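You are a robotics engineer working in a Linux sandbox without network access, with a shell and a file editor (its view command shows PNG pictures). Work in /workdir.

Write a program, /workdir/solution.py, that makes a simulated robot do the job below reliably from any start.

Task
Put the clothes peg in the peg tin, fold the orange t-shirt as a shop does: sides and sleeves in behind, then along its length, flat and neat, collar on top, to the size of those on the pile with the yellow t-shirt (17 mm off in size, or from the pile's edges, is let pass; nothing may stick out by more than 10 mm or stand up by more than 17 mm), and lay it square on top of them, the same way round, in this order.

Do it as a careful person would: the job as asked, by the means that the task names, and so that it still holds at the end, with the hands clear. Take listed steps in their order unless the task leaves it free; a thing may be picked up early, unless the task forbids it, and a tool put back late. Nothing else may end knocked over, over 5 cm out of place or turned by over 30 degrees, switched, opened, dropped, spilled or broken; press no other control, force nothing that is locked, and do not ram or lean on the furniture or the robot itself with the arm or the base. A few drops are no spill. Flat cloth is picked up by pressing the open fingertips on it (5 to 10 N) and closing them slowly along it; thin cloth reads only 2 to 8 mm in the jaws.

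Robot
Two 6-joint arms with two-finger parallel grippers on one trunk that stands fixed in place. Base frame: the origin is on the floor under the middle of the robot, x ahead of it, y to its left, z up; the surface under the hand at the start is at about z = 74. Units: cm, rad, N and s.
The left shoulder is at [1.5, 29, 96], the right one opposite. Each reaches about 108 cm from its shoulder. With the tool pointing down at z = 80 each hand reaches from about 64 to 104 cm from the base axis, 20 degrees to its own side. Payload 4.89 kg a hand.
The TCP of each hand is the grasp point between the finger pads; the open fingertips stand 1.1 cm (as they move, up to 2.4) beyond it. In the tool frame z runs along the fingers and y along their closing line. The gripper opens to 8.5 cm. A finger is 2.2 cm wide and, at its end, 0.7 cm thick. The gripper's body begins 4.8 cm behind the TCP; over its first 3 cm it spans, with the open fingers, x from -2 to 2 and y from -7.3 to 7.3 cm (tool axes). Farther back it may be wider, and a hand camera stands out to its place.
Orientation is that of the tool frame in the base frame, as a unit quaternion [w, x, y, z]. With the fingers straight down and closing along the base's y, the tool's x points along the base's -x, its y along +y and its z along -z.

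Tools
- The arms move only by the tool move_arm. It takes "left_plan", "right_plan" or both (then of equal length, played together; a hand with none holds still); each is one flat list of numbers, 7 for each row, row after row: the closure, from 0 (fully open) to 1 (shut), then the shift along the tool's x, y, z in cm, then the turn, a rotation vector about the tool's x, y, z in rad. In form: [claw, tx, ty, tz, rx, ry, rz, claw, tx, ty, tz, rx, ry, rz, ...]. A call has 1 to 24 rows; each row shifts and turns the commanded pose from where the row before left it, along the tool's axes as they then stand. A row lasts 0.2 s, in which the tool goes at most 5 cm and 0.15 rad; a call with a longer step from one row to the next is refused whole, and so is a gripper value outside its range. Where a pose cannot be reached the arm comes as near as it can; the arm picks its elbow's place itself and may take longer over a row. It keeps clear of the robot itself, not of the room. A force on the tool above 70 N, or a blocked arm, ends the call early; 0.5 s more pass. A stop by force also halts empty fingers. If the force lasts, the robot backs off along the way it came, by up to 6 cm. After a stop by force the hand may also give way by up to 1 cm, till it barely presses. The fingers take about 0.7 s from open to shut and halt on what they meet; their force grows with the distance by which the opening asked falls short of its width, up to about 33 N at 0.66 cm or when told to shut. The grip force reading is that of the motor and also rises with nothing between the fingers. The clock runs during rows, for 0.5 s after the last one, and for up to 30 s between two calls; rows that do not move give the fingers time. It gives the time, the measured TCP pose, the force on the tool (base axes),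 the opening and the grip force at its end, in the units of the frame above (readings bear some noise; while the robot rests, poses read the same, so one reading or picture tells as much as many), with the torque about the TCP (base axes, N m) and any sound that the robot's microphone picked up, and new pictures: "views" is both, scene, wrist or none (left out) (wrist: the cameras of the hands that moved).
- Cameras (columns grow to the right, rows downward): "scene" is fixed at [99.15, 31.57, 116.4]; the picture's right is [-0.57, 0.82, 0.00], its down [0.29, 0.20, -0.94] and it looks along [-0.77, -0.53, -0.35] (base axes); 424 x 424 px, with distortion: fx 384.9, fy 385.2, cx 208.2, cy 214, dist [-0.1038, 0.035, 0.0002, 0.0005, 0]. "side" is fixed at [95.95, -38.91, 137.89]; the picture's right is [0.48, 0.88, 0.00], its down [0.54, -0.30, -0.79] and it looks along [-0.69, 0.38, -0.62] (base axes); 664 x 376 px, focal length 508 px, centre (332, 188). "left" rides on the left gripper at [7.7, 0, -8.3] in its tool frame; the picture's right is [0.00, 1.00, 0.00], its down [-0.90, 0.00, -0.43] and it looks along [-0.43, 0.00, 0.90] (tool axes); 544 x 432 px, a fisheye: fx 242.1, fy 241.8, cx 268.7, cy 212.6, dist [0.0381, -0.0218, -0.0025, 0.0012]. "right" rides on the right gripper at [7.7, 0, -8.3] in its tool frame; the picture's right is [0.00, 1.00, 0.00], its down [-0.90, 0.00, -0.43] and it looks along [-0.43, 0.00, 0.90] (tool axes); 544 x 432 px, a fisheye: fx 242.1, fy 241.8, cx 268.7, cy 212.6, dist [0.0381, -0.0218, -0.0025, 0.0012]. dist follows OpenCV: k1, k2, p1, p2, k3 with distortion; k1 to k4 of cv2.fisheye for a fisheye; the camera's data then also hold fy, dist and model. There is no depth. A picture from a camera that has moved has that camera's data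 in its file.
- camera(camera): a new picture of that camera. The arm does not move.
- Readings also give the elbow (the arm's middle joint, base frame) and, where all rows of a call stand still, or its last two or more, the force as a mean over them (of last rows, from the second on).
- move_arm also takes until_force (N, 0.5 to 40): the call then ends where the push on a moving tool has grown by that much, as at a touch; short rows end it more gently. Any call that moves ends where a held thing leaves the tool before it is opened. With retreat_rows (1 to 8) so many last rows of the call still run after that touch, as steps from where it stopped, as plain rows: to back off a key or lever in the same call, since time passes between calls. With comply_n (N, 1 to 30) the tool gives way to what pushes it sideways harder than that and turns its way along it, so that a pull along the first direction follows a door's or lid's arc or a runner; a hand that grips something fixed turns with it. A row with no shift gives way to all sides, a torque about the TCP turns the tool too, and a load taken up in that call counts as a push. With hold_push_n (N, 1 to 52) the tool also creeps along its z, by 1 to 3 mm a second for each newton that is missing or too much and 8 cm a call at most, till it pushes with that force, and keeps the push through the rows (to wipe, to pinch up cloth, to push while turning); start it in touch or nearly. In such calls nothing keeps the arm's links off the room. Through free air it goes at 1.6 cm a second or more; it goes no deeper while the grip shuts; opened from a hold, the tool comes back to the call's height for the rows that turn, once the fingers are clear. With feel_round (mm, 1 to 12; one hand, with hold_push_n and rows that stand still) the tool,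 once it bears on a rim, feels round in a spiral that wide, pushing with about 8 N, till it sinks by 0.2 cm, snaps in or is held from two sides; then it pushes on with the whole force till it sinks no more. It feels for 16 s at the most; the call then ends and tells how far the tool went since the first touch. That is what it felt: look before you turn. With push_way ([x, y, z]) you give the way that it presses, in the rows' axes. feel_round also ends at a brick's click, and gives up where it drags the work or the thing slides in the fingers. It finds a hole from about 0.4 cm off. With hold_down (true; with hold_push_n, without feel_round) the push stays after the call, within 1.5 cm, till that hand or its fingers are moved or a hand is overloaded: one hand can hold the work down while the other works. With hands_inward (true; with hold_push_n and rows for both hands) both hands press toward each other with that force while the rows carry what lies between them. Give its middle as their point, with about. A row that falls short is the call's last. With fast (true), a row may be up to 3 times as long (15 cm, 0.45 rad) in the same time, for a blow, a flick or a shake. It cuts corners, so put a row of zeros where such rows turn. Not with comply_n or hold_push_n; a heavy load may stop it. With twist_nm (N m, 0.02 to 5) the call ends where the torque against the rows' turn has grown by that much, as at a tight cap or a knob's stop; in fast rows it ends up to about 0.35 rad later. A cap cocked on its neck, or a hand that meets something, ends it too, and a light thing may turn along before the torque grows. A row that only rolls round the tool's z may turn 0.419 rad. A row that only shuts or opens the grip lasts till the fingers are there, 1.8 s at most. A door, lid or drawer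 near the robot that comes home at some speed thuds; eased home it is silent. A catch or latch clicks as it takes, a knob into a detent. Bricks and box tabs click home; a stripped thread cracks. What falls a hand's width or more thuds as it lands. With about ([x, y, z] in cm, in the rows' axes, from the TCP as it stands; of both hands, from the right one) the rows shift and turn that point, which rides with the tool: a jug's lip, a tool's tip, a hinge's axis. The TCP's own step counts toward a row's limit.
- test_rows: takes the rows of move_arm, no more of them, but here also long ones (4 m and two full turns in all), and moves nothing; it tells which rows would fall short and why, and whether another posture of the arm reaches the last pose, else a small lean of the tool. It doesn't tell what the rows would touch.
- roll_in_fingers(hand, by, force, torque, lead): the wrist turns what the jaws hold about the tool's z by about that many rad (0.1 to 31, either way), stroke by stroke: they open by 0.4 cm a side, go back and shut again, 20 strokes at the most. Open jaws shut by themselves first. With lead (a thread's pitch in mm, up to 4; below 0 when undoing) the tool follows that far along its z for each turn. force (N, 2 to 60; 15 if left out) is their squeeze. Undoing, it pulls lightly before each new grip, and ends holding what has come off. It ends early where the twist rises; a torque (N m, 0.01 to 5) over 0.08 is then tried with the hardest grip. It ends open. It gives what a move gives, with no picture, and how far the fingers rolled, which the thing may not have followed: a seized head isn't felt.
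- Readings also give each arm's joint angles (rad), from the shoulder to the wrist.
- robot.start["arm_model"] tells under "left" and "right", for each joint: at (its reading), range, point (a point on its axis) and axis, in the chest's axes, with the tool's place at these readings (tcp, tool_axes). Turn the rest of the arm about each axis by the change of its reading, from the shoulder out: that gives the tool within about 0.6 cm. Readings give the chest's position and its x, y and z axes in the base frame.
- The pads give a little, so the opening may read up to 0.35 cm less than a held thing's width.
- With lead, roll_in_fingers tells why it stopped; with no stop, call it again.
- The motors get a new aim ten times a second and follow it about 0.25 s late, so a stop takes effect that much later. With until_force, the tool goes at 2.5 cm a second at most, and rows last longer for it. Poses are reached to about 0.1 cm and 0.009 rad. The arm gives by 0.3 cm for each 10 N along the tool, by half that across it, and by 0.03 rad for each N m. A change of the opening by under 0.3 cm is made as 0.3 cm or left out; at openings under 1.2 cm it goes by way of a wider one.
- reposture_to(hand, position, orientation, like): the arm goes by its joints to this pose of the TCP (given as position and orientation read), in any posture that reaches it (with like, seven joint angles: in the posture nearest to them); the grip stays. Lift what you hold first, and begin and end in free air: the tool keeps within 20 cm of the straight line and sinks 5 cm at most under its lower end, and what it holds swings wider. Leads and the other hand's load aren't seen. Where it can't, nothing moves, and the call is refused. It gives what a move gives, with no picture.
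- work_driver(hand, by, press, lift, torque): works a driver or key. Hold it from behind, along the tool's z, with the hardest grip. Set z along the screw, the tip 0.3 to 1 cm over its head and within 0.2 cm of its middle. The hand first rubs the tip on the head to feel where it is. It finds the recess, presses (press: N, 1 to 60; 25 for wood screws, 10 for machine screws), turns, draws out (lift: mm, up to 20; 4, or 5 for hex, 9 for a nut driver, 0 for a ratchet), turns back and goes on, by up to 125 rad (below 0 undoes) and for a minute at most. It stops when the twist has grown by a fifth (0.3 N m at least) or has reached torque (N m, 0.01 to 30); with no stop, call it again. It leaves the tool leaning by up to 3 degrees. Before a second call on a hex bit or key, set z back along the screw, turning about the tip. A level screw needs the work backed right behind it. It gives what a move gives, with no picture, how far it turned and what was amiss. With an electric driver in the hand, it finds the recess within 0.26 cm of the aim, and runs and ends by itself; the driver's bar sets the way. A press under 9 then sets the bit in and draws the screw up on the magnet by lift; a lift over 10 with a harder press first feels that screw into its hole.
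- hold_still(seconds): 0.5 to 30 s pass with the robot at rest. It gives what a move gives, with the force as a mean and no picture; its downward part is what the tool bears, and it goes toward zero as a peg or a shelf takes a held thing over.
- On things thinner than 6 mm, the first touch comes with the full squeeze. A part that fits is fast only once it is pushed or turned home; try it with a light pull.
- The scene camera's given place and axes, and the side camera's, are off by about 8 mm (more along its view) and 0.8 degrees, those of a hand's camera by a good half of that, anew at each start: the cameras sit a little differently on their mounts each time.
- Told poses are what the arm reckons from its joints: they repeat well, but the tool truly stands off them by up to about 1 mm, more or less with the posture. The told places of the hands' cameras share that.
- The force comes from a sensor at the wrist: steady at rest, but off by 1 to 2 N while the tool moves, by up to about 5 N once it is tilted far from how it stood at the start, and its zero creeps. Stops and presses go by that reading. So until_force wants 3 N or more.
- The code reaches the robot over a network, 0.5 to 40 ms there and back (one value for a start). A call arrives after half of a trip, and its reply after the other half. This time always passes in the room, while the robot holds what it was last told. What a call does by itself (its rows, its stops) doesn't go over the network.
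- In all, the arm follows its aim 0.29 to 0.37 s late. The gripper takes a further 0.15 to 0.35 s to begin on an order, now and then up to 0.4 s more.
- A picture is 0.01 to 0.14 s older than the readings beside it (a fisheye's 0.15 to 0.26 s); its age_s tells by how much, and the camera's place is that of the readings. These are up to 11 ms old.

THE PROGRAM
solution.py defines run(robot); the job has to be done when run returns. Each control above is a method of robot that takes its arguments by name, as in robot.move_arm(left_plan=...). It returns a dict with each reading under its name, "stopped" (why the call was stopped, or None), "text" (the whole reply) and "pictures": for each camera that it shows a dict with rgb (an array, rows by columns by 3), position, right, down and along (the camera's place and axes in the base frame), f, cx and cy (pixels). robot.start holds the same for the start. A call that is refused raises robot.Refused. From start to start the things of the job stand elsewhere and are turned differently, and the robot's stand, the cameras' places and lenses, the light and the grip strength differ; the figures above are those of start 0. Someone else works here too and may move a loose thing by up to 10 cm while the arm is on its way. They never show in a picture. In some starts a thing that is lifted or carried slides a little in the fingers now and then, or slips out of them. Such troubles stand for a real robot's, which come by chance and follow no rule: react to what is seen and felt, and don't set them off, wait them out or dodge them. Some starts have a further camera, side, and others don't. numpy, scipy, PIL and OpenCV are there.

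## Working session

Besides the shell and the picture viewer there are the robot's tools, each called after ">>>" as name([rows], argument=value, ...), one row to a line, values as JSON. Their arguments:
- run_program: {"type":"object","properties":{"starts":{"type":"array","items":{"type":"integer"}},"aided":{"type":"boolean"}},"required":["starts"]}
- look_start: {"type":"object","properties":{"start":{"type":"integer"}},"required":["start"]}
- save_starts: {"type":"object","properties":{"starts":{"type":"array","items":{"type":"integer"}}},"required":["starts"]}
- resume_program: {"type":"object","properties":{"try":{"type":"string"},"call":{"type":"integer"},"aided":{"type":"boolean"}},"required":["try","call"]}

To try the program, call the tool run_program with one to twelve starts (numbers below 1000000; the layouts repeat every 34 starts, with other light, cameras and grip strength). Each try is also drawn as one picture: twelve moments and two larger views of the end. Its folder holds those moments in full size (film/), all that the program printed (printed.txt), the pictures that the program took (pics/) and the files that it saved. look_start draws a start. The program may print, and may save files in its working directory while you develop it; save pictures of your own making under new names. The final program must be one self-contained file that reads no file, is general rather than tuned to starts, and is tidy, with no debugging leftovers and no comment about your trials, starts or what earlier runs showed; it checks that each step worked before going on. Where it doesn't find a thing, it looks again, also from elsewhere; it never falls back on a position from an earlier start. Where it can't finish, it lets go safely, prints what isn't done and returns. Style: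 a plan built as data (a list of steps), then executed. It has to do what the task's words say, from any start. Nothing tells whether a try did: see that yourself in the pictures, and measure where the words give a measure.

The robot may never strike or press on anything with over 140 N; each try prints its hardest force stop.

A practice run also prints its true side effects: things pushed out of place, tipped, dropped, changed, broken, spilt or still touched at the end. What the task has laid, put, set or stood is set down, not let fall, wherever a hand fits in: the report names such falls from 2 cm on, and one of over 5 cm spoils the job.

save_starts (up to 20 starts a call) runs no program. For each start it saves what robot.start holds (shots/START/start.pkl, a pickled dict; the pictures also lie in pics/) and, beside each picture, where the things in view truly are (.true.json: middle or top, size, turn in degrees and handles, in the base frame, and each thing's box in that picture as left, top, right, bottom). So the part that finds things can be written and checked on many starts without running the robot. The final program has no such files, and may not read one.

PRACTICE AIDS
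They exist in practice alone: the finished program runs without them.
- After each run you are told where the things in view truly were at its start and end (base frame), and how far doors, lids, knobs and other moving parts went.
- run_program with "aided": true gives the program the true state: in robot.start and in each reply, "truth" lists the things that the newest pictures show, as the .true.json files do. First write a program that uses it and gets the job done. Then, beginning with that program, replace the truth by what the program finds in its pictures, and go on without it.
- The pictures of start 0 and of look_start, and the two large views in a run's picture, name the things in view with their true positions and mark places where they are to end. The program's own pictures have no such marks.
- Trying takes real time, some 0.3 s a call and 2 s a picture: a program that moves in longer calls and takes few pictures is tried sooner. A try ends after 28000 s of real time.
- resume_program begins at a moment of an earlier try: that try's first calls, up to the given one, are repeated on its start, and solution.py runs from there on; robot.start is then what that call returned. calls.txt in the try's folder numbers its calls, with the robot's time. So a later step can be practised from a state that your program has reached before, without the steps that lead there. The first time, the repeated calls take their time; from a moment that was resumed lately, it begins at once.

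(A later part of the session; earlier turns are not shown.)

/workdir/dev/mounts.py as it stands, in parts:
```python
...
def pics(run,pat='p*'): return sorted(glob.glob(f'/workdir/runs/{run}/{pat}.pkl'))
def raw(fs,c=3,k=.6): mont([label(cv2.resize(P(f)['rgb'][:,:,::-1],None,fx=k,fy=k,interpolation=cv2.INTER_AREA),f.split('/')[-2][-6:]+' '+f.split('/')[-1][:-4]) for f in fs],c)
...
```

```bash
cd /workdir && cat src/d_handling.py src/e_table.py; for s in 615 617 642; do echo == $s; ls runs/055_start$s; cat runs/055_start$s/printed.txt | head -40; done
```

```text
# ---------------------------------------------------------------- handling cloth

# One fingertip stands on the cloth at the anchor; the other comes from outward of it and sweeps the cloth's end up to it.
# Of the poses in which the hand can do so, those nearer to a yaw and to a swing of the fingers are preferred.
Bite = namedtuple("Bite", "anchor outward yaw swing", defaults=[(0, 0)])


def ways_to_bite(hand, bite):
    """Efforts, tool axes and balls of the easiest poses in reach whose fingertips are level and close about along outward."""
    leans, efforts, axes = np.arange(-40, 41, 4), [], []
    for swerve, flip in itertools.product(range(-40, 41, 8), (90, -90)):
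        yaw = bearing(bite.outward) + flip
        efforts.extend((leans - heading(yaw) @ bite.swing) ** 2 / 20 + swerve ** 2 / 10 + 0.1 * abs(wrap(yaw - bite.yaw)))
        axes.extend(leaned(pointing_down(yaw + swerve), leans, heading(yaw + swerve)))
    efforts, axes = np.array(efforts), np.array(axes)
    arm = posture(hand, at(bite.anchor + 1.5 * bite.outward, TABLE + 3.5), axes)
    ways = np.flatnonzero((arm.spare >= 1.6) & (np.abs(arm.roll) < 155) & (arm.room > 31))
    if not len(ways):
        raise Trouble(f"the {hand} hand cannot pinch at {np.round(bite.anchor)}")
    ways = ways[np.argsort(efforts[ways])[:200]]
    return efforts[ways], axes[ways], arm.balls[ways]


def easiest_axes(bites):
    """For each hand, the tool axes for its bite; two hands keep clear of each other."""
    efforts, axes, balls = zip(*(ways_to_bite(hand, bite) for hand, bite in bites.items()))
    chosen = [0]
    if len(bites) == 2:
        both = np.where([gap(left, balls[1]) > 1.8 for left in balls[0]], efforts[0][:, None] + efforts[1], np.inf)
        if np.isinf(both.min()):
            raise Trouble("the hands are in each other's way")
        chosen = np.unravel_index(both.argmin(), both.shape)
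    return {hand: ways[index] for hand, ways, index in zip(bites, axes, chosen)}


def sweep_up(arms, bites, axes, opening, thickness, push):
    """Presses the open fingertips on the cloth and closes them along it."""
    spots, sweeps = {}, {}
    for hand, bite in bites.items():
        closing, pointing = axes[hand][:2, 1], axes[hand][:2, 2]
        sweeps[hand] = closing * np.sign(closing @ bite.outward)
        spots[hand] = at(bite.anchor + sweeps[hand] * opening / 2 + unit(pointing) * min(0.8, 3 * norm(pointing)),
                         TABLE + thickness + 1.1 * norm(pointing))
    arms.travel({hand: (*reachable(hand, spots[hand] + 7 * UP, axes[hand]), opening) for hand in bites})
    arms.move({hand: [(spots[hand] + 3.5 * UP, axes[hand])] for hand in bites}, rest=1)
    unloaded = {hand: arms.force(hand)[2] for hand in bites}
    arms.move({hand: [(spots[hand] - 0.1 * UP,)] for hand in bites}, step=0.5, until_force=6)
    for _ in range(16):
        felt = {hand: arms.force(hand)[2] - unloaded[hand] for hand in bites}
        if all(abs(force - push) < 1.8 for force in felt.values()):
            break
        arms.move({hand: [(arms.tip(hand) + UP * (-0.25 if force < 1 else min((force - push) / 28, 0.5)),)]
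                   for hand, force in felt.items()}, rest=1)
    rise = 0.02 * opening + 0.006 * opening ** 2   # the fingertips reach farther as they close
    widths = [*np.linspace(opening, 1.3, max(2, round(opening / 0.8)))[1:], 0.0]
    arms.move({hand: [(arms.tip(hand) + (1 - width / opening) * at(-sweeps[hand] * (opening - 0.3) / 2, rise), None, width)
                      for width in widths] for hand in bites}, rest=3)


def pinch(arms, bites, opening, thickness=0.2):
    """Takes the cloth; a hand that closes on nothing tries once more, wider and firmer."""
    axes = easiest_axes(bites)
    sweep_up(arms, bites, axes, opening, thickness, 4.5)
    again = {hand: bite._replace(anchor=bite.anchor - 0.5 * bite.outward) for hand, bite in bites.items() if not arms.holds(hand)}
    if again:
        let_go(arms, dict.fromkeys(again, (0, 0)))
        sweep_up(arms, again, axes, opening + 1.2, thickness, 6.5)
    if not all(map(arms.holds, bites)):
        let_go(arms, {hand: 1.5 * bite.outward for hand, bite in bites.items()})
        raise Missed("the fingers did not get the cloth")


def check_held(arms, hands):
    for hand in hands:
        if not arms.holds(hand):
            raise Trouble(f"the cloth has slipped from the {hand} hand")


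def let_go(arms, brushes, opening=2.6, rise=0.0):
    """Opens the fingers and takes them away, first by a level brush that lays the pinched end of the cloth down."""
    starts = {hand: arms.tip(hand) + UP * abs(arms.axes(hand)[2, 1]) * opening / 2 for hand in brushes}
    arms.move({hand: [(starts[hand], None, opening)] for hand in brushes})
    arms.move({hand: [reachable(hand, starts[hand] + at(brush, z - norm(arms.axes(hand)[:2, 2])), arms.axes(hand))
                      for z in (rise, 7)] for hand, brush in brushes.items()}, step=3)


def bar_poses(frame, z, half, grips, clear=2.2, **leeway):
    """The poses of both hands at the ends of a level bar, from their axes in its frame; they point inward as far as the arms need."""
    for inward in range(0, 37, 3):
        poses = [reachable(hand, at(frame.world((0, SIDE[hand] * half)), z),
                           leaned(yawed(grips[hand], frame.angle), inward, -SIDE[hand] * frame.left), **leeway)
                 for hand in HANDS]
        if gap(*(posture(hand, *pose).balls for hand, pose in zip(HANDS, poses))) > clear:
            return poses
    raise Trouble("the hands are in each other's way")


class Span:
    """Both hands as they hold the cloth: the two ends of a level bar, which is moved by a frame on its middle.

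    On a rigid bar the hands keep their slant along it, so that they do not skew what hangs from them."""

    def __init__(self, arms, rigid=False):
        left, right = (arms.tip(hand)[:2] for hand in HANDS)
        self.arms, self.z, self.rigid = arms, arms.tip("left")[2], rigid
        self.frame = Frame((left + right) / 2, bearing(left - right) - 90)
        self.half = norm(left - right) / 2
        self.grips = {hand: yawed(arms.axes(hand) if rigid else pointing_down(yaw_of(arms.axes(hand))), -self.frame.angle)
                      for hand in HANDS}

    def move(self, stations, **options):
        """Goes through a list of (frame, height), turning by small steps."""
        path = []
        for frame, z in stations:
            turn = wrap(frame.angle - self.frame.angle)
            for share in np.linspace(0, 1, int(abs(turn) / 15) + 2)[1:]:
                between = Frame(self.frame.origin + share * (frame.origin - self.frame.origin), self.frame.angle + share * turn)
                path.append(bar_poses(between, self.z + share * (z - self.z), self.half, self.grips,
                                      stiff=between.left if self.rigid else None))
            self.frame, self.z = frame, z
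        self.arms.move(dict(zip(HANDS, zip(*path))), **options)
        check_held(self.arms, HANDS)

    def tauten(self, most, pull=1.2):
        """Takes the hands apart till the cloth between them pulls, or to a half spacing of most."""
        def tension():
            self.move([(self.frame, self.z)], rest=2)
            return (self.arms.force("right") - self.arms.force("left"))[:2] @ self.frame.left / 2

        slack = tension()
        while self.half < most:
            self.half += 0.3
            if tension() - slack > pull:
                break


# ---------------------------------------------------------------- the work table

AHEAD, ASIDE = (1, 0), (0, 1)

# One of the hands has to get to the point, and to pinch there along closing unless that is None.
Task = namedtuple("Task", "hands point closing")
# Both hands have to get, at once, so far ahead, so far to their sides and so high over the table.
Hold = namedtuple("Hold", "ahead aside height closing", defaults=[None])


def can_hold(frame, holds):
    cameras_outward = {hand: pointing_down(-90 * SIDE[hand]) for hand in HANDS}
    try:
        return all(bar_poses(frame.moved(hold.ahead), TABLE + hold.height, hold.aside, cameras_outward, 5.0, give=0)
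                   for hold in holds)
    except Trouble:
        return False


class Bench:
    """The arms with their cameras, and what they have found out about the table."""

    def __init__(self, robot):
        self.arms = Arms(robot)
        self.mounts = {hand: np.zeros(6) for hand in HANDS}
        self.shirt = np.mean([self.arms.tip(hand)[:2] for hand in HANDS], 0)   # where it was last seen or laid
        self.edge = Frame(self.shirt - (22, 0), 0)
        self.peg = self.tin = self.pile = None
        self.pile_home = None                                                  # where the pile stood, if it had to be moved
        self.axis = None                                                       # the shirt's frame, once it lies flat
        self.area = self.free = None                                           # a grid, and where it shows nothing in the way
        self.refuge = self.shirt, 10                                           # where to set down what is held, and from how high
        self.last_look = None, None

    def view(self, hand):
        return View(self.arms.picture(hand), self.mounts[hand], self.arms.width(hand))

    def colours(self, view, grid, z):
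        return Colours(view, self.edge, grid, z)

    def parked(self, hand, target):
        """A pose off to the hand's own side, out of the other's way and view."""
        y = SIDE[hand] * max(SIDE[hand] * target[1] + 42, 16)
        return reachable(hand, at((np.clip(target[0] - 10, 48, 62), y), TABLE + 30), pointing_down(-15 * SIDE[hand]))

    def look(self, hand, target, height=48, yaw=0, opening=FULL_OPENING, park=True):
        """A view from so high over the target, or from as near to that as the arm gets."""
        if park and norm(self.arms.tip(OTHER[hand])[:2] - self.arms.tip(hand)[:2]) < 25:
            self.arms.travel({each: self.parked(each, self.arms.tip(hand)[:2] + (0, -20 * SIDE[each])) for each in HANDS})
        outward = outward_of(hand, target)
        for back in sorted(range(-30, 70, 3), key=abs):
            axes = leaned(pointing_down(yaw), np.degrees(np.arctan2(back, height)), outward)
            tip = at(target - back * outward - 0.15 * height * heading(yaw), TABLE + height) - axes @ CAMERA
            arm = posture(hand, tip, axes)
            if arm.spare > 1.8 and arm.room > 33 and abs(arm.roll) < 165:
                break
        else:
            raise Trouble(f"the {hand} camera does not get over {np.round(target)}")
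        goals = {hand: (tip, axes, opening)}
        if park:
            goals[OTHER[hand]] = self.parked(OTHER[hand], target)
        self.arms.travel(goals, rest=1)
        return self.view(hand)

    def nearer_hand(self, xy):
        return min(HANDS, key=lambda hand: norm(xy - SHOULDER[hand][:2]))

    def search(self, finder, near, what, height=48, hand=None):
        """What a finder makes of a view near a place; where it finds nothing, it gets views from elsewhere."""
        for offset, yaw in (((0, 0), 0), ((0, 0), 70), ((0, 16), 0), ((0, -16), 0), ((14, 0), 0), ((-10, 0), -70)):
            target = near + offset
            found = finder(self.look(hand or self.nearer_hand(target), target, height, yaw))
            if found is not None:
                return found
            height, hand = 48, None
        raise Trouble(f"the {what} is not to be seen")

    def see_shirt(self, z=TABLE + 0.4):
        """The whole of the shirt's silhouette on a level; a new view is taken unless the arms stand as at the last one."""
        def finder(view):
            colours = self.colours(view, Grid(self.shirt, 40, 5), z)
            shape = find_shirt(colours, self.shirt)
            if shape is not None:
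                self.shirt = shape.centre
                if not (colours.grid.grown(shape.mask, 0.6) & ~colours.valid).any():
                    self.last_look = self.arms.reading, view
                    return shape
            return None

        reading, view = self.last_look
        hand = "right" if z < TABLE + 3 else None
        return reading is self.arms.reading and finder(view) or self.search(finder, self.shirt, "orange shirt", 50, hand)

    def pile_in(self, view):
        return find_pile([self.colours(view, Grid(self.pile.frame.origin, 32, 6), self.pile.top - 0.8)], self.pile)

    def see_pile(self):
        self.pile = self.search(self.pile_in, self.pile.frame.origin, "pile", 42)

    def clearance(self, xy):
        """How far places are from the pile and the tin."""
        things = ((self.pile.frame, half_size(self.pile)), (self.tin, TIN_SIDE / 2))
        return np.min([(np.abs(frame.local(xy)) - half).max(-1) for frame, half in things], 0)

    def map_table(self, views):
        """Notes where most views show the table bare, but for the things of the job."""
        self.area = Grid(self.edge.world((25, -5)), 70, 2)
        seen, taken = np.zeros((2, self.area.size, self.area.size))
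        for view in views:
            colours = self.colours(view, self.area, TABLE)
            steep = norm(self.area.places - view.position[:2]) < 1.25 * (view.position[2] - TABLE)
            shown = steep & colours.on_table & ~self.area.grown(~colours.valid, 1)
            shirt = find_shirt(colours, self.shirt)
            seen += shown
            taken += shown & ~colours.plain() & (shirt is None or ~self.area.grown(shirt.mask, 3))
        self.free = (seen > 0) & ~self.area.opened(taken > 0.45 * seen, 0.3)
        self.free |= (self.clearance(self.area.places) < 2.6) | (norm(self.area.places - self.peg.origin) < 7)

    def room_for(self, footprint, tasks, holds, angles, edge_gaps, brushed=()):
        """The frame in which the hands work best and a footprint lies best on the bare table.

        The footprint, and what the cloth brushes on its way there, are given by their left halves."""
        def filled(half):
            return np.vstack([spaced(half, 4) * (1, share) for share in np.linspace(-1, 1, 9)])

        footprint, swept = filled(footprint), np.vstack([filled(footprint), filled(brushed or footprint)])
        tasks = tasks + [Task([hand], (hold.ahead, SIDE[hand] * hold.aside), hold.closing) for hold in holds for hand in HANDS]
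        places = self.area.places
        room = self.area.depth(self.free & (self.clearance(places) > 0) | (self.edge.local(places)[..., 0] < 1))
        origins = self.edge.world(list(itertools.product(range(-8, 30), range(-50, 30))))
        costs = np.zeros((len(angles), len(origins)))
        for cost, angle in zip(costs, angles):
            turn = Frame((0, 0), self.edge.angle + angle)
            points = origins[:, None] + turn.world(footprint)
            gaps = self.edge.local(points)[..., 0].min(1)
            cost += 2 * np.maximum(0, 3 - self.area.sample(room, origins[:, None] + turn.world(swept)).min(1)) ** 3
            cost += 1.5 * (gaps - np.clip(gaps, *edge_gaps)) ** 2 + 0.0006 * (angle - angles[0]) ** 2
            cost += 0.001 * norm(points.mean(1) - self.shirt) ** 2
            for hands, point, closing in tasks:
                line = None if closing is None else turn.world(closing)
                lean = np.min([strain(hand, origins + turn.world(point), line) for hand in hands], 0)
                cost += lean ** 2 + 40 * np.maximum(0, lean - 3.6) ** 2
        for _ in range(200):
            i, j = np.unravel_index(costs.argmin(), costs.shape)
            frame = Frame(origins[j], self.edge.angle + angles[i])
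            if can_hold(frame, holds):
                self.refuge = frame.world(footprint.mean(0)), 48
                return frame
            costs[i, norm(origins - origins[j]) < 2.1] = np.inf
        raise Trouble("there is no room for the shirt within reach")
== 615
calls.txt
film
film.png
log.txt
p01_survey_l.pkl
p02_survey_r.pkl
p03_survey_l.pkl
p04_survey_l.pkl
p05_survey_l.pkl
p06_survey_r.pkl
p07_survey_r.pkl
p08_survey_r.pkl
p09_put_peg_in__l.pkl
p10_put_peg_in_-take_peg_l.pkl
p11_put_peg_in_-take_peg_l.pkl
p12_put_peg_in__l.pkl
p13__l.pkl
p14_spread_shir_r.pkl
p15_spread_shir-stretch_out_l.pkl
p16_spread_shir_r.pkl
p17_spread_shir_r.pkl
p18__r.pkl
p19_fold_side_r.pkl
p20_fold_side_r.pkl
p21_fold_side_r.pkl
p22_fold_side_r.pkl
p23_fold_side_r.pkl
pics
printed.txt
solution.py
state000_0.st
state014_1.st
state032_2.st
state080_3.st
state090_4.st
state107_4.st
state127_4.st
state152_4.st
state174_4.st
state196_4.st
state223_99.st
Could not fold the left side in: the fingers did not get the cloth.
Could not fold the left side in: the fingers did not get the cloth.
Could not fold the left side in: the fingers did not get the cloth.
Could not fold the left side in: the fingers did not get the cloth.
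Could not fold the left side in: the fingers did not get the cloth.
Could not fold the left side in: the fingers did not get the cloth.
Not done: fold the left side in; fold the left sleeve in; fold the right sleeve in; fold the shirt along its length; bring the pile within reach; lay the shirt on the pile; have the shirt lie flat and square.
== 617
calls.txt
film
film.png
log.txt
p01_survey_l.pkl
p02_survey_r.pkl
p03_survey_l.pkl
p04_survey_l.pkl
p05_survey_l.pkl
p06_survey_r.pkl
p07_survey_r.pkl
p08_survey_r.pkl
p09_put_peg_in__l.pkl
p10_put_peg_in_-take_peg_l.pkl
p11_put_peg_in_-take_peg_l.pkl
p12_put_peg_in__l.pkl
p13__l.pkl
p14_spread_shir_r.pkl
p15_spread_shir-stretch_out_l.pkl
p16_spread_shir_r.pkl
p17_spread_shir_r.pkl
p18__r.pkl
p19__r.pkl
p20_fold_sleeve_r.pkl
p21__r.pkl
p22_fold_sleeve_r.pkl
p23__r.pkl
p24__r.pkl
p25_draw_pile_n_l.pkl
p26_lay_on_pile_r.pkl
p27_lay_on_pile_l.pkl
p28_lay_on_pile_l.pkl
p29_lay_on_pile_r.pkl
p30_lay_on_pile_l.pkl
p31_lay_on_pile_r.pkl
p32__l.pkl
p33_pat_flat-relief_l.pkl
p34_pat_flat-relief_l.pkl
p35_pat_flat-relief_l.pkl
p36_pat_flat-relief_l.pkl
p37__l.pkl
p38_end-relief_l.pkl
p39_end-relief_l.pkl
pics
printed.txt
solution.py
state000_0.st
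state014_1.st
state032_2.st
state077_3.st
state088_4.st
state099_5.st
state111_6.st
state122_7.st
state132_8.st
state134_9.st
state157_10.st
state179_99.st
landed [9.1, 6.7] [13.8, 14.1]
landed [8.5, 9.1] [13.1, 12.9]
rise 0.9
Done.
x -11.2..11.9 y -9.5..9.3 size 23.2x18.7
relief [80.9, 81.4, 81.4]
== 642
calls.txt
film
film.png
log.txt
p01_survey_l.pkl
p02_survey_r.pkl
p03_survey_l.pkl
p04_survey_l.pkl
p05_survey_l.pkl
p06_survey_r.pkl
p07_survey_r.pkl
p08_survey_r.pkl
p09_put_peg_in__l.pkl
p10_put_peg_in_-take_peg_l.pkl
p11_put_peg_in_-take_peg_l.pkl
p12_put_peg_in__l.pkl
p13__l.pkl
p14_spread_shir_r.pkl
p15_spread_shir-stretch_out_l.pkl
p16_spread_shir_r.pkl
p17_spread_shir_r.pkl
p18_fold_side_r.pkl
p19__r.pkl
p20__r.pkl
p21_fold_sleeve_r.pkl
p22__r.pkl
p23_fold_sleeve_r.pkl
p24__r.pkl
p25__r.pkl
p26_draw_pile_n_l.pkl
p27_lay_on_pile_r.pkl
p28_lay_on_pile_l.pkl
p29_lay_on_pile_l.pkl
p30_lay_on_pile_r.pkl
p31__l.pkl
p32_pat_flat-relief_l.pkl
p33_pat_flat-relief_l.pkl
p34_pat_flat-relief_l.pkl
p35_pat_flat-relief_l.pkl
p36__l.pkl
p37_end-relief_l.pkl
p38_end-relief_l.pkl
pics
printed.txt
solution.py
state000_0.st
state014_1.st
state032_2.st
state079_3.st
state098_3.st
state126_4.st
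state137_5.st
state148_6.st
state161_7.st
state172_8.st
state174_9.st
state192_10.st
state206_99.st
Could not fold the right side in: the fingers did not get the cloth.
landed [8.6, 7.5] [13.0, 14.0]
rise 0.3
Done.
x -11.9..9.4 y -8.4..9.9 size 21.3x18.3
relief [80.3, 80.7, 80.8]
```

```bash
cd /workdir && cat dev/tail.py dev/x24.py dev/mounts.py dev/big.py dev/place5.py
```

```text
# ================= dev harness
import os, pickle, time, sys, traceback
LOG=open('log.txt','a',buffering=1)
def log(*a): print(*a,file=LOG)
def variant(tag):
    os.makedirs('/tmp/var',exist_ok=True)
    for i in range(99):
        try: os.mkdir(f'/tmp/var/{tag}{i}'); return i
        except FileExistsError: pass
def r1(x,n=1): return np.round(np.asarray(x,float),n).tolist()
def fmt(x):
    if isinstance(x,Frame): return f'F({r1(x.origin)},{x.angle:.1f})'
    if isinstance(x,Pile): return f'P({fmt(x.frame)},{r1(x[1:])})'
    if isinstance(x,Shape): return f'S({r1(x.centre)},{x.grid.area(x.mask):.0f}{",UP" if x.face_up else ""})'
    if isinstance(x,Bite): return f'B({r1(x.anchor)},out{bearing(x.outward):.0f})'
    if isinstance(x,np.ndarray) and x.shape==(3,3): return f'yaw{yaw_of(x):.0f},lean{np.degrees(np.arccos(min(1,-x[2,2]))):.0f}'
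    if isinstance(x,np.ndarray): return str(r1(x,2)) if x.size<13 else ''
    if isinstance(x,dict): return '{'+' '.join(f'{k[0]}:{fmt(v)}' for k,v in x.items())+'}'
    if isinstance(x,(tuple,list)): return '('+' '.join(map(fmt,x))+')' if len(x)<5 else ''
    if isinstance(x,(float,np.floating)): return f'{x:.2f}'
    if isinstance(x,(str,int,bool,np.bool_,type(None))): return str(x)
    return ''
class Spy:
    def __init__(s,r): s.r=r; s.start=r.start; s.Refused=r.Refused; s.n=0; s.last=r.start; s.truth={}; s.note(r.start); s.k=0; s.stack=[]; s.bench=None
    def note(s,r):
        for t in r.get('truth') or []:
            if 'centre' in t: s.truth[t['name']]=t
        if 'left_position' in r: s.last=r
    def __getattr__(s,name):
        def f(**kw):
            r=getattr(s.r,name)(**kw); s.note(r)
            if name!='test_rows': s.n+=1
            for l in r['text'].split('\n'):
                if l.startswith('stopped'): l=l[:60]+str(r['left_force'])+str(r['right_force'])+str(r['left_position'])+str(r['right_position'])
                if l and not l.startswith(('clock','left_','right_','chest','left joints','right joints','pictures','stops so far')) and name!='camera': log('TXT',s.n,l[:200])
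            if name=='camera':
                p=dict(r['pictures'][kw['camera']]); s.k+=1; tag='-'.join(x[:11] for x in s.stack[:2]); f=f"p{s.k:02d}_{tag}_{kw['camera'][0]}"
                p['truth']=dict(s.truth); p['reading']={k:v for k,v in s.last.items() if k not in('pictures','text','truth','arm_model')}
                b=s.bench;p['mount']=b.mounts.get(kw['camera']);p['edge']=(b.edge.origin,b.edge.angle);p['shirt']=b.shirt;p['pile']=b.pile and pack(b.pile);p['axis']=b.axis and (b.axis.origin,b.axis.angle)
                p['rgb']=cv2.imencode('.png',p['rgb'])[1];pickle.dump(p,open(f+'.pkl','wb'));log('  '*len(s.stack),'pic',f)
            return r
        return f
    def show(s):
        r=s.last;t=s.truth.get('orange t-shirt')
        return ' '.join(f"{h[0]}:z{r[h+'_position'][2]-2.4:.1f} w{r[h+'_gripper_width']}" for h in HANDS)+(f" T{t['own_corners']} n{t['neck']} top{t['top_z']} o{t['lies_open']}".replace(', ',',') if t else '')
SPY=None
def traced(f,quiet=False):
    def g(*a,**k):
        if not quiet: log('  '*len(SPY.stack)+f'[{SPY.n}] {SPY.last["clock"]}s',f.__name__,*[x for x in map(fmt,a) if x]);SPY.stack.append(f.__name__)
        try: r=f(*a,**k)
        except Trouble as e: log('  '*len(SPY.stack),'TROUBLE in',f.__name__,e);raise
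        finally:
            if not quiet: SPY.stack.pop()
        if quiet: log('  '*len(SPY.stack),f.__name__,'->',fmt(r))
        elif f.__name__ in('pinch','let_go'): log('  '*len(SPY.stack),'   ',SPY.show())
        elif f.__name__=='tauten': log('  '*len(SPY.stack),'    half',round(a[0].half,2))
        return r
    g.__name__=f.__name__;g.__doc__=f.__doc__;return g
def trace(robot):
    global SPY
    SPY=Spy(robot);G=globals()
    if G.get('_traced'): return SPY
    G['_traced']=1
    for n in LOUD:
        if n in G: G[n]=traced(G[n])
    for n in QUIET:
        if n in G: G[n]=traced(G[n],True)
    Span.tauten=traced(Span.tauten);Bench.room_for=traced(Bench.room_for,True);Bench.see_shirt=traced(Bench.see_shirt,True)
    init=Bench.__init__
    def init2(s,r): init(s,r);SPY.bench=s
    Bench.__init__=init2
    return SPY
LOUD='survey put_peg_in_tin take_peg spread_shirt stretch_out lay_by_hem swap_hem fold_side fold_sleeve fold_over fold_length lay_on_pile pat_flat pinch let_go set_down relief slide_pile drag_pile push_pile draw_pile_near put_pile_back'.split()
QUIET='calibrated_mounts find_edge find_tin find_peg find_pile find_flat_shirt peg_is_in_tin loose_end straightened easiest_axes half_widths folded_in has_pile_size on_pile_within pile_is_home shortfall'.split()
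def pack(v):
    if isinstance(v,Frame): return ('F',v.origin,v.angle)
    if isinstance(v,Pile): return ('P',pack(v.frame),*v[1:])
    if isinstance(v,Grid): return ('G',v.origin+70)
    return ('V',v)
def unpack(v):
    return Frame(*v[1:]) if v[0]=='F' else Pile(unpack(v[1]),*v[2:]) if v[0]=='P' else Grid(v[1],70,2) if v[0]=='G' else v[1]
def snapshot(b,i):
    pickle.dump({k:pack(v) for k,v in vars(b).items() if k not in('arms','last_look')},open(f'state{SPY.n:03d}_{i}.st','wb'))
def restore(b,f):
    for k,v in pickle.load(open(f,'rb')).items(): setattr(b,k,unpack(v))
RUN=run;PLAN0=list(PLAN)
def again(f):
    if f is None: return None
    return partial(globals()[f.func.__name__],**f.keywords) if isinstance(f,partial) else globals()[f.__name__]
def play(robot,state=None,stop=None,end=True,most=None):
    """the real executor, traced; state = 'run/stateNNN_i' resumes at step i"""
    spy=trace(robot);first=int(state.split('_')[-1]) if state else 0;skip=set(range(first));log(time.time())
    def wrapped(i,st):
        def act(b):
            if i==0 and state: restore(b,f'/workdir/runs/{state}.st')
            if i in skip: return
            log(f'== {i} {st.aim}');snapshot(b,i);again(st.action)(b)
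        def chk(b):
            if i in skip: skip.discard(i);return True
            return again(st.check)(b) if st.check else True
        return st._replace(action=act,check=chk,remedies=st.remedies if most is None else [r for r in st.remedies if r!=SPREAD])
    PLAN[:]=[wrapped(i,st) for i,st in enumerate(PLAN0)][:stop]
    CLEARING_UP[:]=[st._replace(action=again(st.action),check=again(st.check)) for st in CLEARING_UP]
    RUN(spy);b=spy.bench;snapshot(b,99)
    if end and stop is None and b.pile and norm(b.shirt-b.pile.frame.origin)<8: endlook(b)
    return b
def measure(b,view):
    F=b.pile.frame;s=find_shirt(b.colours(view,Grid(F.origin,22,8),79.4),F.origin);loc=F.local(s.outline)
    H=half_widths(s,F,[-8,-4,0,4,7]);back=[F.local(s.edge(F.world((0,a)),-F.ahead))[0] for a in(6,0,-6)];front=[loc[w*loc[:,1]>0,0].max() for w in(1,-1)]
    m=f"x {loc[:,0].min():.1f}..{loc[:,0].max():.1f} y {loc[:,1].min():.1f}..{loc[:,1].max():.1f} size {np.ptp(loc[:,0]):.1f}x{np.ptp(loc[:,1]):.1f}"
    print(m);log('MEASURE',m,'| L',r1(H[:,0]),'R',r1(H[:,1]),'back',r1(back),'front',r1(front))
def sidelook(b,c,h,ang,d=26,z=81.5):
    ax=leaned(pointing_down(ang),45,heading(ang));tip=at(c-d*heading(ang),z)-ax@CAMERA
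    b.arms.travel({h:(*(tip+12*UP,ax),8.5),OTHER[h]:b.parked(OTHER[h],c)});b.arms.move({h:[(tip,)]},rest=1);b.view(h);b.arms.move({h:[(tip+12*UP,)]})
def endlook(b,side=False):
    SPY.stack=['end'];c=b.pile.frame;h=b.nearer_hand(c.origin);measure(b,b.last_look[1] if b.last_look[0] is b.arms.reading else b.look(h,c.origin,40,0));q=np.percentile(relief(b)[1],[50,95,99.5]);print('relief',r1(q));log('RELIEF',r1(q))
    if side: sidelook(b,c.origin,'right',90+c.angle)
def resumed(robot,state):
    b=Bench(trace(robot));restore(b,f'/workdir/runs/{state}.st');log(time.time());return b
def guarded(f):
    def run(robot):
        try: f(robot)
        except Exception as e: log(traceback.format_exc());print('FAILED',repr(e))
        log(time.time())
    return run
def stereo(b,c):
    h=b.nearer_hand(c);SPY.stack=['stereo']
    for o in (-6,6): b.look(h,c+(0,o),27+4*(norm(c-b.pile.frame.origin)<5),0)
    SPY.stack=[]
def cam(b,names=('scene',)):
    for n in names:
        try: b.arms.robot.camera(camera=n)
        except b.arms.robot.Refused: pass
def landed_aside(bench):
    frame, sides,ends = bench.pile.frame, [],[]
    for hand in HANDS:
        grid = Grid(frame.world((7, 5 * SIDE[hand])), 11, 8)
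        cloth = max(grid.blobs(bench.colours(bench.view(hand), grid, bench.pile.top + 0.7).cloth(), 20), key=np.sum, default=False)
        local = frame.local(grid.places)
        landed = SIDE[hand] * local[cloth & (local[..., 0] > 2.5), 1]
        sides.append(np.percentile(landed, 99) if len(landed) else 0)
        ends.append(local[cloth & (local[..., 0] > 2.5)&(SIDE[hand]*local[...,1]>2),0].max(initial=0))
    log('LANDED',r1(sides),'ends',r1(ends),neck());print('landed',r1(sides),r1(ends))
    return (sides[0] - sides[1]) / 2 - 0.2 if all(5 < side < 14 for side in sides) else 0
def neck():
    t=SPY.truth.get('orange t-shirt');F=SPY.bench.pile.frame
    return t and ('neck',r1(F.local(np.array(t['neck'][:2]))),'hem',r1([F.local(np.array(c[:2]))[0] for c in t['own_corners'][:2]]),t['top_z'])
_lg=let_go
def let_go(arms,brushes,opening=2.6,rise=0.0):
    if 'lay_on_pile' not in SPY.stack or 'pinch' in SPY.stack: return _lg(arms,brushes,opening,rise)
    rise=(0.3,0.9)[variant('x24')%2];a=neck()
    starts = {hand: arms.tip(hand) + UP * abs(arms.axes(hand)[2, 1]) * opening / 2 for hand in brushes}
    arms.move({hand: [(starts[hand], None, opening)] for hand in brushes});b=neck()
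    arms.move({hand: [reachable(hand, starts[hand] + at(brush, z - norm(arms.axes(hand)[:2, 2])), arms.axes(hand))
                      for z in (rise, 7)] for hand, brush in brushes.items()}, step=3)
    log('RELEASE',rise,a,b,neck());print('rise',rise)
@guarded
def run(robot):
    PLAN0[2]=PLAN0[2]._replace(remedies=[])
    play(robot,most=1)
import sys,time;sys.path.insert(0,'/workdir/dev')
from geo import *
for f in sorted(glob.glob('/workdir/src/*.py')): exec(compile(open(f).read(),f,'exec'))
np.set_printoptions(precision=2,suppress=True,linewidth=200)
def mont(out,c,f='/workdir/dev/m.jpg'):
    out=list(out)
    while len(out)%c: out.append(out[0]*0)
    cv2.imwrite(f,np.vstack([np.hstack(out[i:i+c]) for i in range(0,len(out),c)]),[1,88])
def up(im): return np.ascontiguousarray(im[::-1,::-1,::-1])
def draw(im,G,pts,col=(0,0,255),closed=True):
    cv2.polylines(im,[np.int32((np.asarray(pts)-G.origin)*G.per_cm*8)[:,::-1].copy()],closed,col,1,cv2.LINE_AA,3)
def label(im,t):
    for i,l in enumerate(t.split('\n')):
        cv2.putText(im,l,(3,13+14*i),0,.42,(0,0,0),3);cv2.putText(im,l,(3,13+14*i),0,.42,(255,255,255),1)
    return im
def L(f): return pickle.load(open(f,'rb'))
def P(f):
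    p=L(f);p['rgb']=cv2.imdecode(p['rgb'],-1);return p
def pics(run,pat='p*'): return sorted(glob.glob(f'/workdir/runs/{run}/{pat}.pkl'))
def raw(fs,c=3,k=.6): mont([label(cv2.resize(P(f)['rgb'][:,:,::-1],None,fx=k,fy=k,interpolation=cv2.INTER_AREA),f.split('/')[-2][-6:]+' '+f.split('/')[-1][:-4]) for f in fs],c)
def last_mounts(run):
    M={}
    for f in pics(run): M[f[-5]]=L(f)['mount']
    return M
# big.py COLS RUN:idx,idx ... : axis-aligned plan views with a 2 cm scale and guide lines
exec(open('/workdir/dev/mounts.py').read())
def big(f,k=7):
    p=P(f);v=View(p,p['mount']);T=p['truth'];o=T.get('orange t-shirt');on=p.get("pile") and norm(p["shirt"]-p["pile"][1][1])<8
    G=Grid((0,0),25,k);xy=G.places.copy()
    if on: F=Frame(*p["pile"][1][1:]);z=79.4;G.places=F.world(xy*0.7)
    else: F=Frame(*(p['axis'] or next(a for a in (L(g)['axis'] for g in pics(f.split('/')[-2])) if a))).moved(20);z=74.9;G.places=F.world(xy)
    im=v.plan(G,z)[0].copy()
    if on: draw(im,G,np.array([(1,1),(1,-1),(-1,-1),(-1,1)])*(11.45,9.45)/0.7,(0,0,255))
    else:
        for y in(-9,0,9): draw(im,G,[(-24,y),(24,y)],(0,0,255),False)
        draw(im,G,[(-20,-12),(-20,12)],(0,0,255),False)
    w=int(5*k);return label(up(im[:,w:-w]),f.split('/')[-2].split('start')[1]+' '+f.split('/')[-1][1:-4][:24])
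if __name__=='__main__':
    out=[]
    for a in sys.argv[2:]:
        run,ix=a.split(':');fs=pics(run)
        out+=[big(fs[int(i)-1] if int(i)>0 else fs[int(i)]) for i in ix.split(',')]
    mont(out,int(sys.argv[1]))
exec(open('/workdir/dev/mounts.py').read());import re,inspect
exec(open('/workdir/dev/tail.py').read().split('def pack')[1].join(['def pack','']).split('RUN=run')[0])
class Stop(Exception): pass
def B(run):
    b=Bench.__new__(Bench);restore(b,sorted(glob.glob(f'/workdir/runs/{run}/state*_2.st'))[0]);return b
def calls(f):
    s=inspect.getsource(f) if 0 else open('/workdir/src/f_steps.py').read().split(f'def {f}(')[1].split('\ndef ')[0]
    pre=''.join(m+'\n' for m in re.findall(r'    ((?:tasks|holds) = .*)',s))
    return [(pre,c) for c in re.findall(r'(bench\.room_for\(.*?[\)\]]\))\n',s,re.S)]
out=[]
for run in sys.argv[1:]:
    bench=b=B(run);g=Grid(b.edge.world((25,-10)),50,3);im=np.zeros((g.size,g.size,3),np.float32);n=0
    for f in pics(run)[2:8]:
        p=P(f);v=View(p,b.mounts[f[-5]=='l' and 'left' or 'right']);a,ok=v.plan(g,74);w=(ok/(1+(norm(g.places-v.position[:2])/20)**4))[...,None];im+=a*w;n=n+w
    im=im/(n+1e-9);im[b.area.sample(b.free,g.places)<.5]*=(.6,.6,1);im=np.uint8(im);txt=[];t0=time.time()
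    for (pre,c),col,o in zip(calls('stretch_out')+calls('lay_by_hem'),((0,160,0),(0,0,255),(255,0,0)),([(-4, 13), (10, 14), (25, 12), (45, 4)],[(0, 17), (16, 17), (22, 24), (28, 23), (39, 19)],None)):
        exec(pre)
        try: F=eval(c)
        except Trouble: txt.append('X');continue
        draw(im,g,F.world(SHIRT_OUTLINE if o is None else mirrored(o)),col);txt.append(f'{F.origin.round()}{F.angle:.0f}')
    e=[]
    for a,s in((41,5.5),(18,6.5)):
        try: ax=easiest_axes(twin_bites({h:F.world((a,s*SIDE[h])) for h in HANDS},F));e.append([(round(wrap(yaw_of(ax[h])-F.angle+90*SIDE[h])),round(np.degrees(np.arccos(min(1,-ax[h][2,2]))))) for h in HANDS])
        except Trouble as t: e.append('X')
    print(int(run[9:])%34,*txt,e,round(time.time()-t0,1))
    out.append(label(up(im),f'{int(run[9:])%34} E{b.edge.origin[0]:.1f}'))
mont(out,min(6,len(out)))
```

```bash
cd /workdir && grep -v "^ *pic" runs/055_start615/log.txt | sed -n 1,110p | cut -c1-230; python -c "
exec(open('dev/mounts.py').read())
fs=[pics('055_start615')[i] for i in (13,15,16,17,18,22)]+[pics('055_start617')[i] for i in (13,15,16)]+[pics('055_start642')[i] for i in (13,15,16)]
raw(fs,3,0.9)"
```

```text
1798464240.2551978
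== 0 find the things on the table
[0] 0.0s survey
   calibrated_mounts -> {l:[0.12, 0.02, 0.5, 0.0, 0.0, -0.01] r:[0.08, -0.07, 0.23, -0.0, 0.0, -0.0]}
   find_edge -> F([27.7, -20.7],0.0)
   find_pile -> P(F([66.8, 0.1],14.6),[21.6, 17.7, 77.9])
   find_tin -> F([38.2, 18.6],90.0)
   find_peg -> F([37.5, -3.7],30.0)
== 1 put the peg in the tin
[14] 20.2s put_peg_in_tin
   find_tin -> F([38.3, 18.7],90.0)
   peg_is_in_tin -> False
  [16] 38.0s take_peg
     find_peg -> F([37.3, -3.3],30.0)
     find_peg -> F([37.0, -3.5],30.0)
   find_tin -> F([38.3, 18.7],90.0)
  [28] 60.2s let_go {l:(0 0)} 3.40
       l:z81.8 w3.36 r:z104.1 w8.51 T[[45.7,-17.7,74.1],[52.7,-19.8,74.1],[54.0,-31.4,74.1],[51.1,-11.1,74.1]] n[60.1,-25.6,74.5] top85.1 o0.2
 find_tin -> F([38.3, 18.7],90.0)
 peg_is_in_tin -> True
== 2 spread the shirt face down
[32] 64.8s spread_shirt
   see_shirt -> S([53.3, -20.8],309)
   find_flat_shirt -> None
   loose_end -> B([57.0, -29.7],out-155)
  [34] 66.5s stretch_out B([57.0, -29.7],out-155) 60
     room_for -> F([42.7, -14.7],-80.0)
    [34] 66.5s pinch {r:B([57.0, -29.7],out-155)} 4.20 0.20
       easiest_axes -> {r:yaw-65,lean0}
         l:z103.9 w8.51 r:z74.2 w0.48 T[[45.7,-17.7,74.1],[52.8,-19.8,74.1],[56.8,-30.0,74.7],[51.1,-11.1,74.1]] n[60.3,-25.7,74.5] top85.0 o0.2
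    [44] 86.7s pinch {l:B([40.2, -19.9],out-170)} 4.20
       easiest_axes -> {l:yaw-80,lean0}
         l:z74.2 w0.51 r:z77.5 w0.48 T[[50.9,-11.3,74.2],[51.3,-26.7,76.1],[50.1,-57.3,78.0],[39.8,-17.2,74.2]] n[34.0,-40.9,74.9] top79.6 o0.47
     room_for -> F([19.7, -28.7],10.0)
    [51] 100.7s tauten 21.80
         half 21.01
    [60] 114.5s let_go {l:(0 0) r:(0 0)} 4.20
         l:z82.5 w4.19 r:z82.5 w4.16 T[[33.6,-6.1,74.2],[33.2,-37.2,74.5],[58.8,-38.9,75.4],[52.9,-3.8,74.2]] n[46.4,-23.4,74.6] top78.9 o0.54
   see_shirt -> S([45.8, -21.5],829)
   find_flat_shirt -> None
  [64] 121.5s lay_by_hem S([45.8, -21.5],829) F([32.9, -21.1],179.5)
     room_for -> F([41.7, -34.7],15.0)
    [64] 121.5s pinch {l:B([35.7, -6.5],out179) r:B([35.5, -35.7],out179)} 3.20
       easiest_axes -> {l:yaw-91,lean0 r:yaw-91,lean16}
TXT 67 stopped in row 8 (left hand): the force on the tool changed [-0.4, 0.1, 2.1][0.1, 0.6, 0.0][34.15, -6.6, 76.54][33.85, -35.88, 76.81]
         l:z74.2 w0.24 r:z74.4 w0.29 T[[35.7,-6.5,74.2],[35.1,-36.8,74.3],[58.6,-39.2,75.4],[52.9,-3.6,74.1]] n[46.2,-23.5,74.6] top78.8 o0.53
    [70] 138.5s tauten 17.00
         half 16.18
    [76] 148.4s let_go {l:[2.9, 0.78] r:[2.9, 0.78]}
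         l:z81.7 w2.64 r:z81.7 w2.56 T[[78.0,-8.9,75.0],[86.3,-38.3,75.6],[58.0,-54.3,74.9],[44.6,-21.5,76.0]] n[42.9,-35.9,74.2] top76.6 o0.91
   see_shirt -> S([63.3, -30.5],1373)
   find_flat_shirt -> F([43.0, -36.1],17.2)
== 3 fold the right side in
[80] 154.8s fold_side
   see_shirt -> S([63.3, -30.5],1374)
  [80] 154.8s fold_over [84.64, -37.73] [0.3, -0.96] -7.52 -0.30 1.10
    [81] 156.6s pinch {r:B([84.6, -37.7],out-73)} 2.80
       easiest_axes -> {r:yaw17,lean0}
         l:z103.9 w2.64 r:z74.3 w0.29 T[[78.0,-8.9,75.0],[86.0,-37.4,75.5],[58.0,-54.3,74.9],[44.6,-21.5,76.0]] n[42.9,-35.9,74.2] top76.6 o0.91
  [86] 167.3s let_go {r:[-0.44, 1.43]}
       l:z103.9 w2.64 r:z82.2 w2.64 T[[77.6,-8.4,75.0],[82.2,-23.9,75.6],[61.8,-50.8,75.1],[44.7,-21.6,76.0]] n[43.1,-36.0,74.2] top76.9 o0.78
 see_shirt -> S([61.8, -28.4],1158)
 half_widths -> [[7.4], [7.2]]
 folded_in -> True
== 4 fold the left side in
[90] 172.4s fold_side
   see_shirt -> S([61.8, -28.4],1177)
  [90] 172.4s fold_over [76.28, -10.48] [-0.3, 0.96] 7.52 -0.30 1.10
    [91] 173.6s pinch {r:B([76.3, -10.5],out107)} 2.80
       easiest_axes -> {r:yaw17,lean0}
TXT 94 stopped in row 3 (right hand): the force on the tool changed[0.3, 0.1, 0.6][0.4, -0.3, 0.7][52.02, 16.14, 106.27][75.88, -9.07, 79.89]
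      [96] 183.1s let_go {r:(0 0)}
           l:z103.9 w2.64 r:z84.4 w2.59 T[[77.8,-8.7,75.0],[82.2,-23.9,75.6],[61.8,-50.8,75.1],[44.7,-21.6,76.0]] n[43.1,-36.0,74.2] top76.9 o0.78
TXT 101 stopped in row 3 (right hand): the force on the tool changed[0.2, -0.2, 0.8][1.1, 0.0, 1.6][52.02, 16.14, 106.27][75.77, -9.04, 80.09]
      [105] 194.7s let_go {r:[-0.44, 1.43]}
           l:z103.9 w2.64 r:z84.2 w2.59 T[[78.7,-11.9,74.8],[82.1,-23.9,75.6],[61.8,-50.8,75.1],[44.7,-21.5,76.0]] n[43.1,-35.9,74.2] top76.9 o0.76
       TROUBLE in pinch the fingers did not get the cloth
     TROUBLE in fold_over the fingers did not get the cloth
   TROUBLE in fold_side the fingers did not get the cloth
== 4 fold the left side in
[107] 198.8s fold_side
   see_shirt -> S([61.6, -28.9],1152)
  [109] 201.2s fold_over [77.21, -13.12] [-0.3, 0.96] 7.52 -0.30 1.10
    [110] 202.4s pinch {r:B([77.2, -13.1],out107)} 2.80
       easiest_axes -> {r:yaw17,lean0}
TXT 113 stopped in row 3 (right hand): the force on the tool changed[0.1, 0.4, 0.4][0.4, 0.1, 3.4][52.05, 16.13, 106.29][76.78, -11.79, 80.09]
      [116] 210.9s let_go {r:(0 0)}
           l:z103.9 w2.64 r:z84.4 w2.59 T[[79.3,-14.1,74.9],[82.1,-23.9,75.6],[61.8,-50.8,75.1],[44.9,-21.5,76.0]] n[43.1,-35.9,74.2] top77.3 o0.73
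TXT 121 stopped in row 3 (right hand): the force on the tool changed[0.6, -0.1, 0.3][0.3, -0.1, 2.3][52.05, 16.13, 106.29][76.77, -11.7, 80.07]
      [125] 222.8s let_go {r:[-0.44, 1.43]}
           l:z103.9 w2.64 r:z84.2 w2.59 T[[79.4,-14.6,74.8],[82.1,-23.9,75.6],[61.8,-50.8,75.1],[44.9,-21.4,76.0]] n[43.1,-35.9,74.2] top77.4 o0.72
       TROUBLE in pinch the fingers did not get the cloth
     TROUBLE in fold_over the fingers did not get the cloth
   TROUBLE in fold_side the fingers did not get the cloth
== 4 fold the left side in
[127] 227.0s fold_side
   see_shirt -> S([61.3, -29.7],1090)
  [129] 229.5s fold_over [77.54, -15.53] [-0.3, 0.96] 7.52 -0.30 1.10
    [130] 230.6s pinch {r:B([77.5, -15.5],out107)} 2.80
       easiest_axes -> {r:yaw17,lean0}
TXT 133 stopped in row 3 (right hand): the force on the tool changed[0.4, -0.1, 0.6][0.1, -0.4, 2.8][52.1, 16.11, 106.27][77.07, -14.3, 80.14]
      [135] 239.1s let_go {r:(0 0)}
           l:z103.9 w2.64 r:z84.4 w2.59 T[[79.9,-16.6,74.8],[82.1,-23.9,75.6],[61.8,-50.8,75.1],[45.2,-21.3,75.9]] n[43.0,-35.8,74.3] top77.9 o0.69
TXT 140 stopped in row 3 (right hand): the force on the tool changed[0.2, 0.0, 0.8][1.0, 0.4, 2.8][52.1, 16.11, 106.27][77.12, -14.01, 79.99]
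      [144] 252.6s let_go {r:[-0.44, 1.43]}
           l:z103.9 w2.64 r:z84.1 w2.59 T[[79.8,-16.8,74.9],[82.1,-23.9,75.6],[61.8,-50.8,75.1],[45.3,-21.2,75.9]] n[43.0,-35.8,74.4] top78.0 o0.68
       TROUBLE in pinch the fingers did not get the cloth
     TROUBLE in fold_over the fingers did not get the cloth
   TROUBLE in fold_side the fingers did not get the cloth
[146] 256.6s set_down
```

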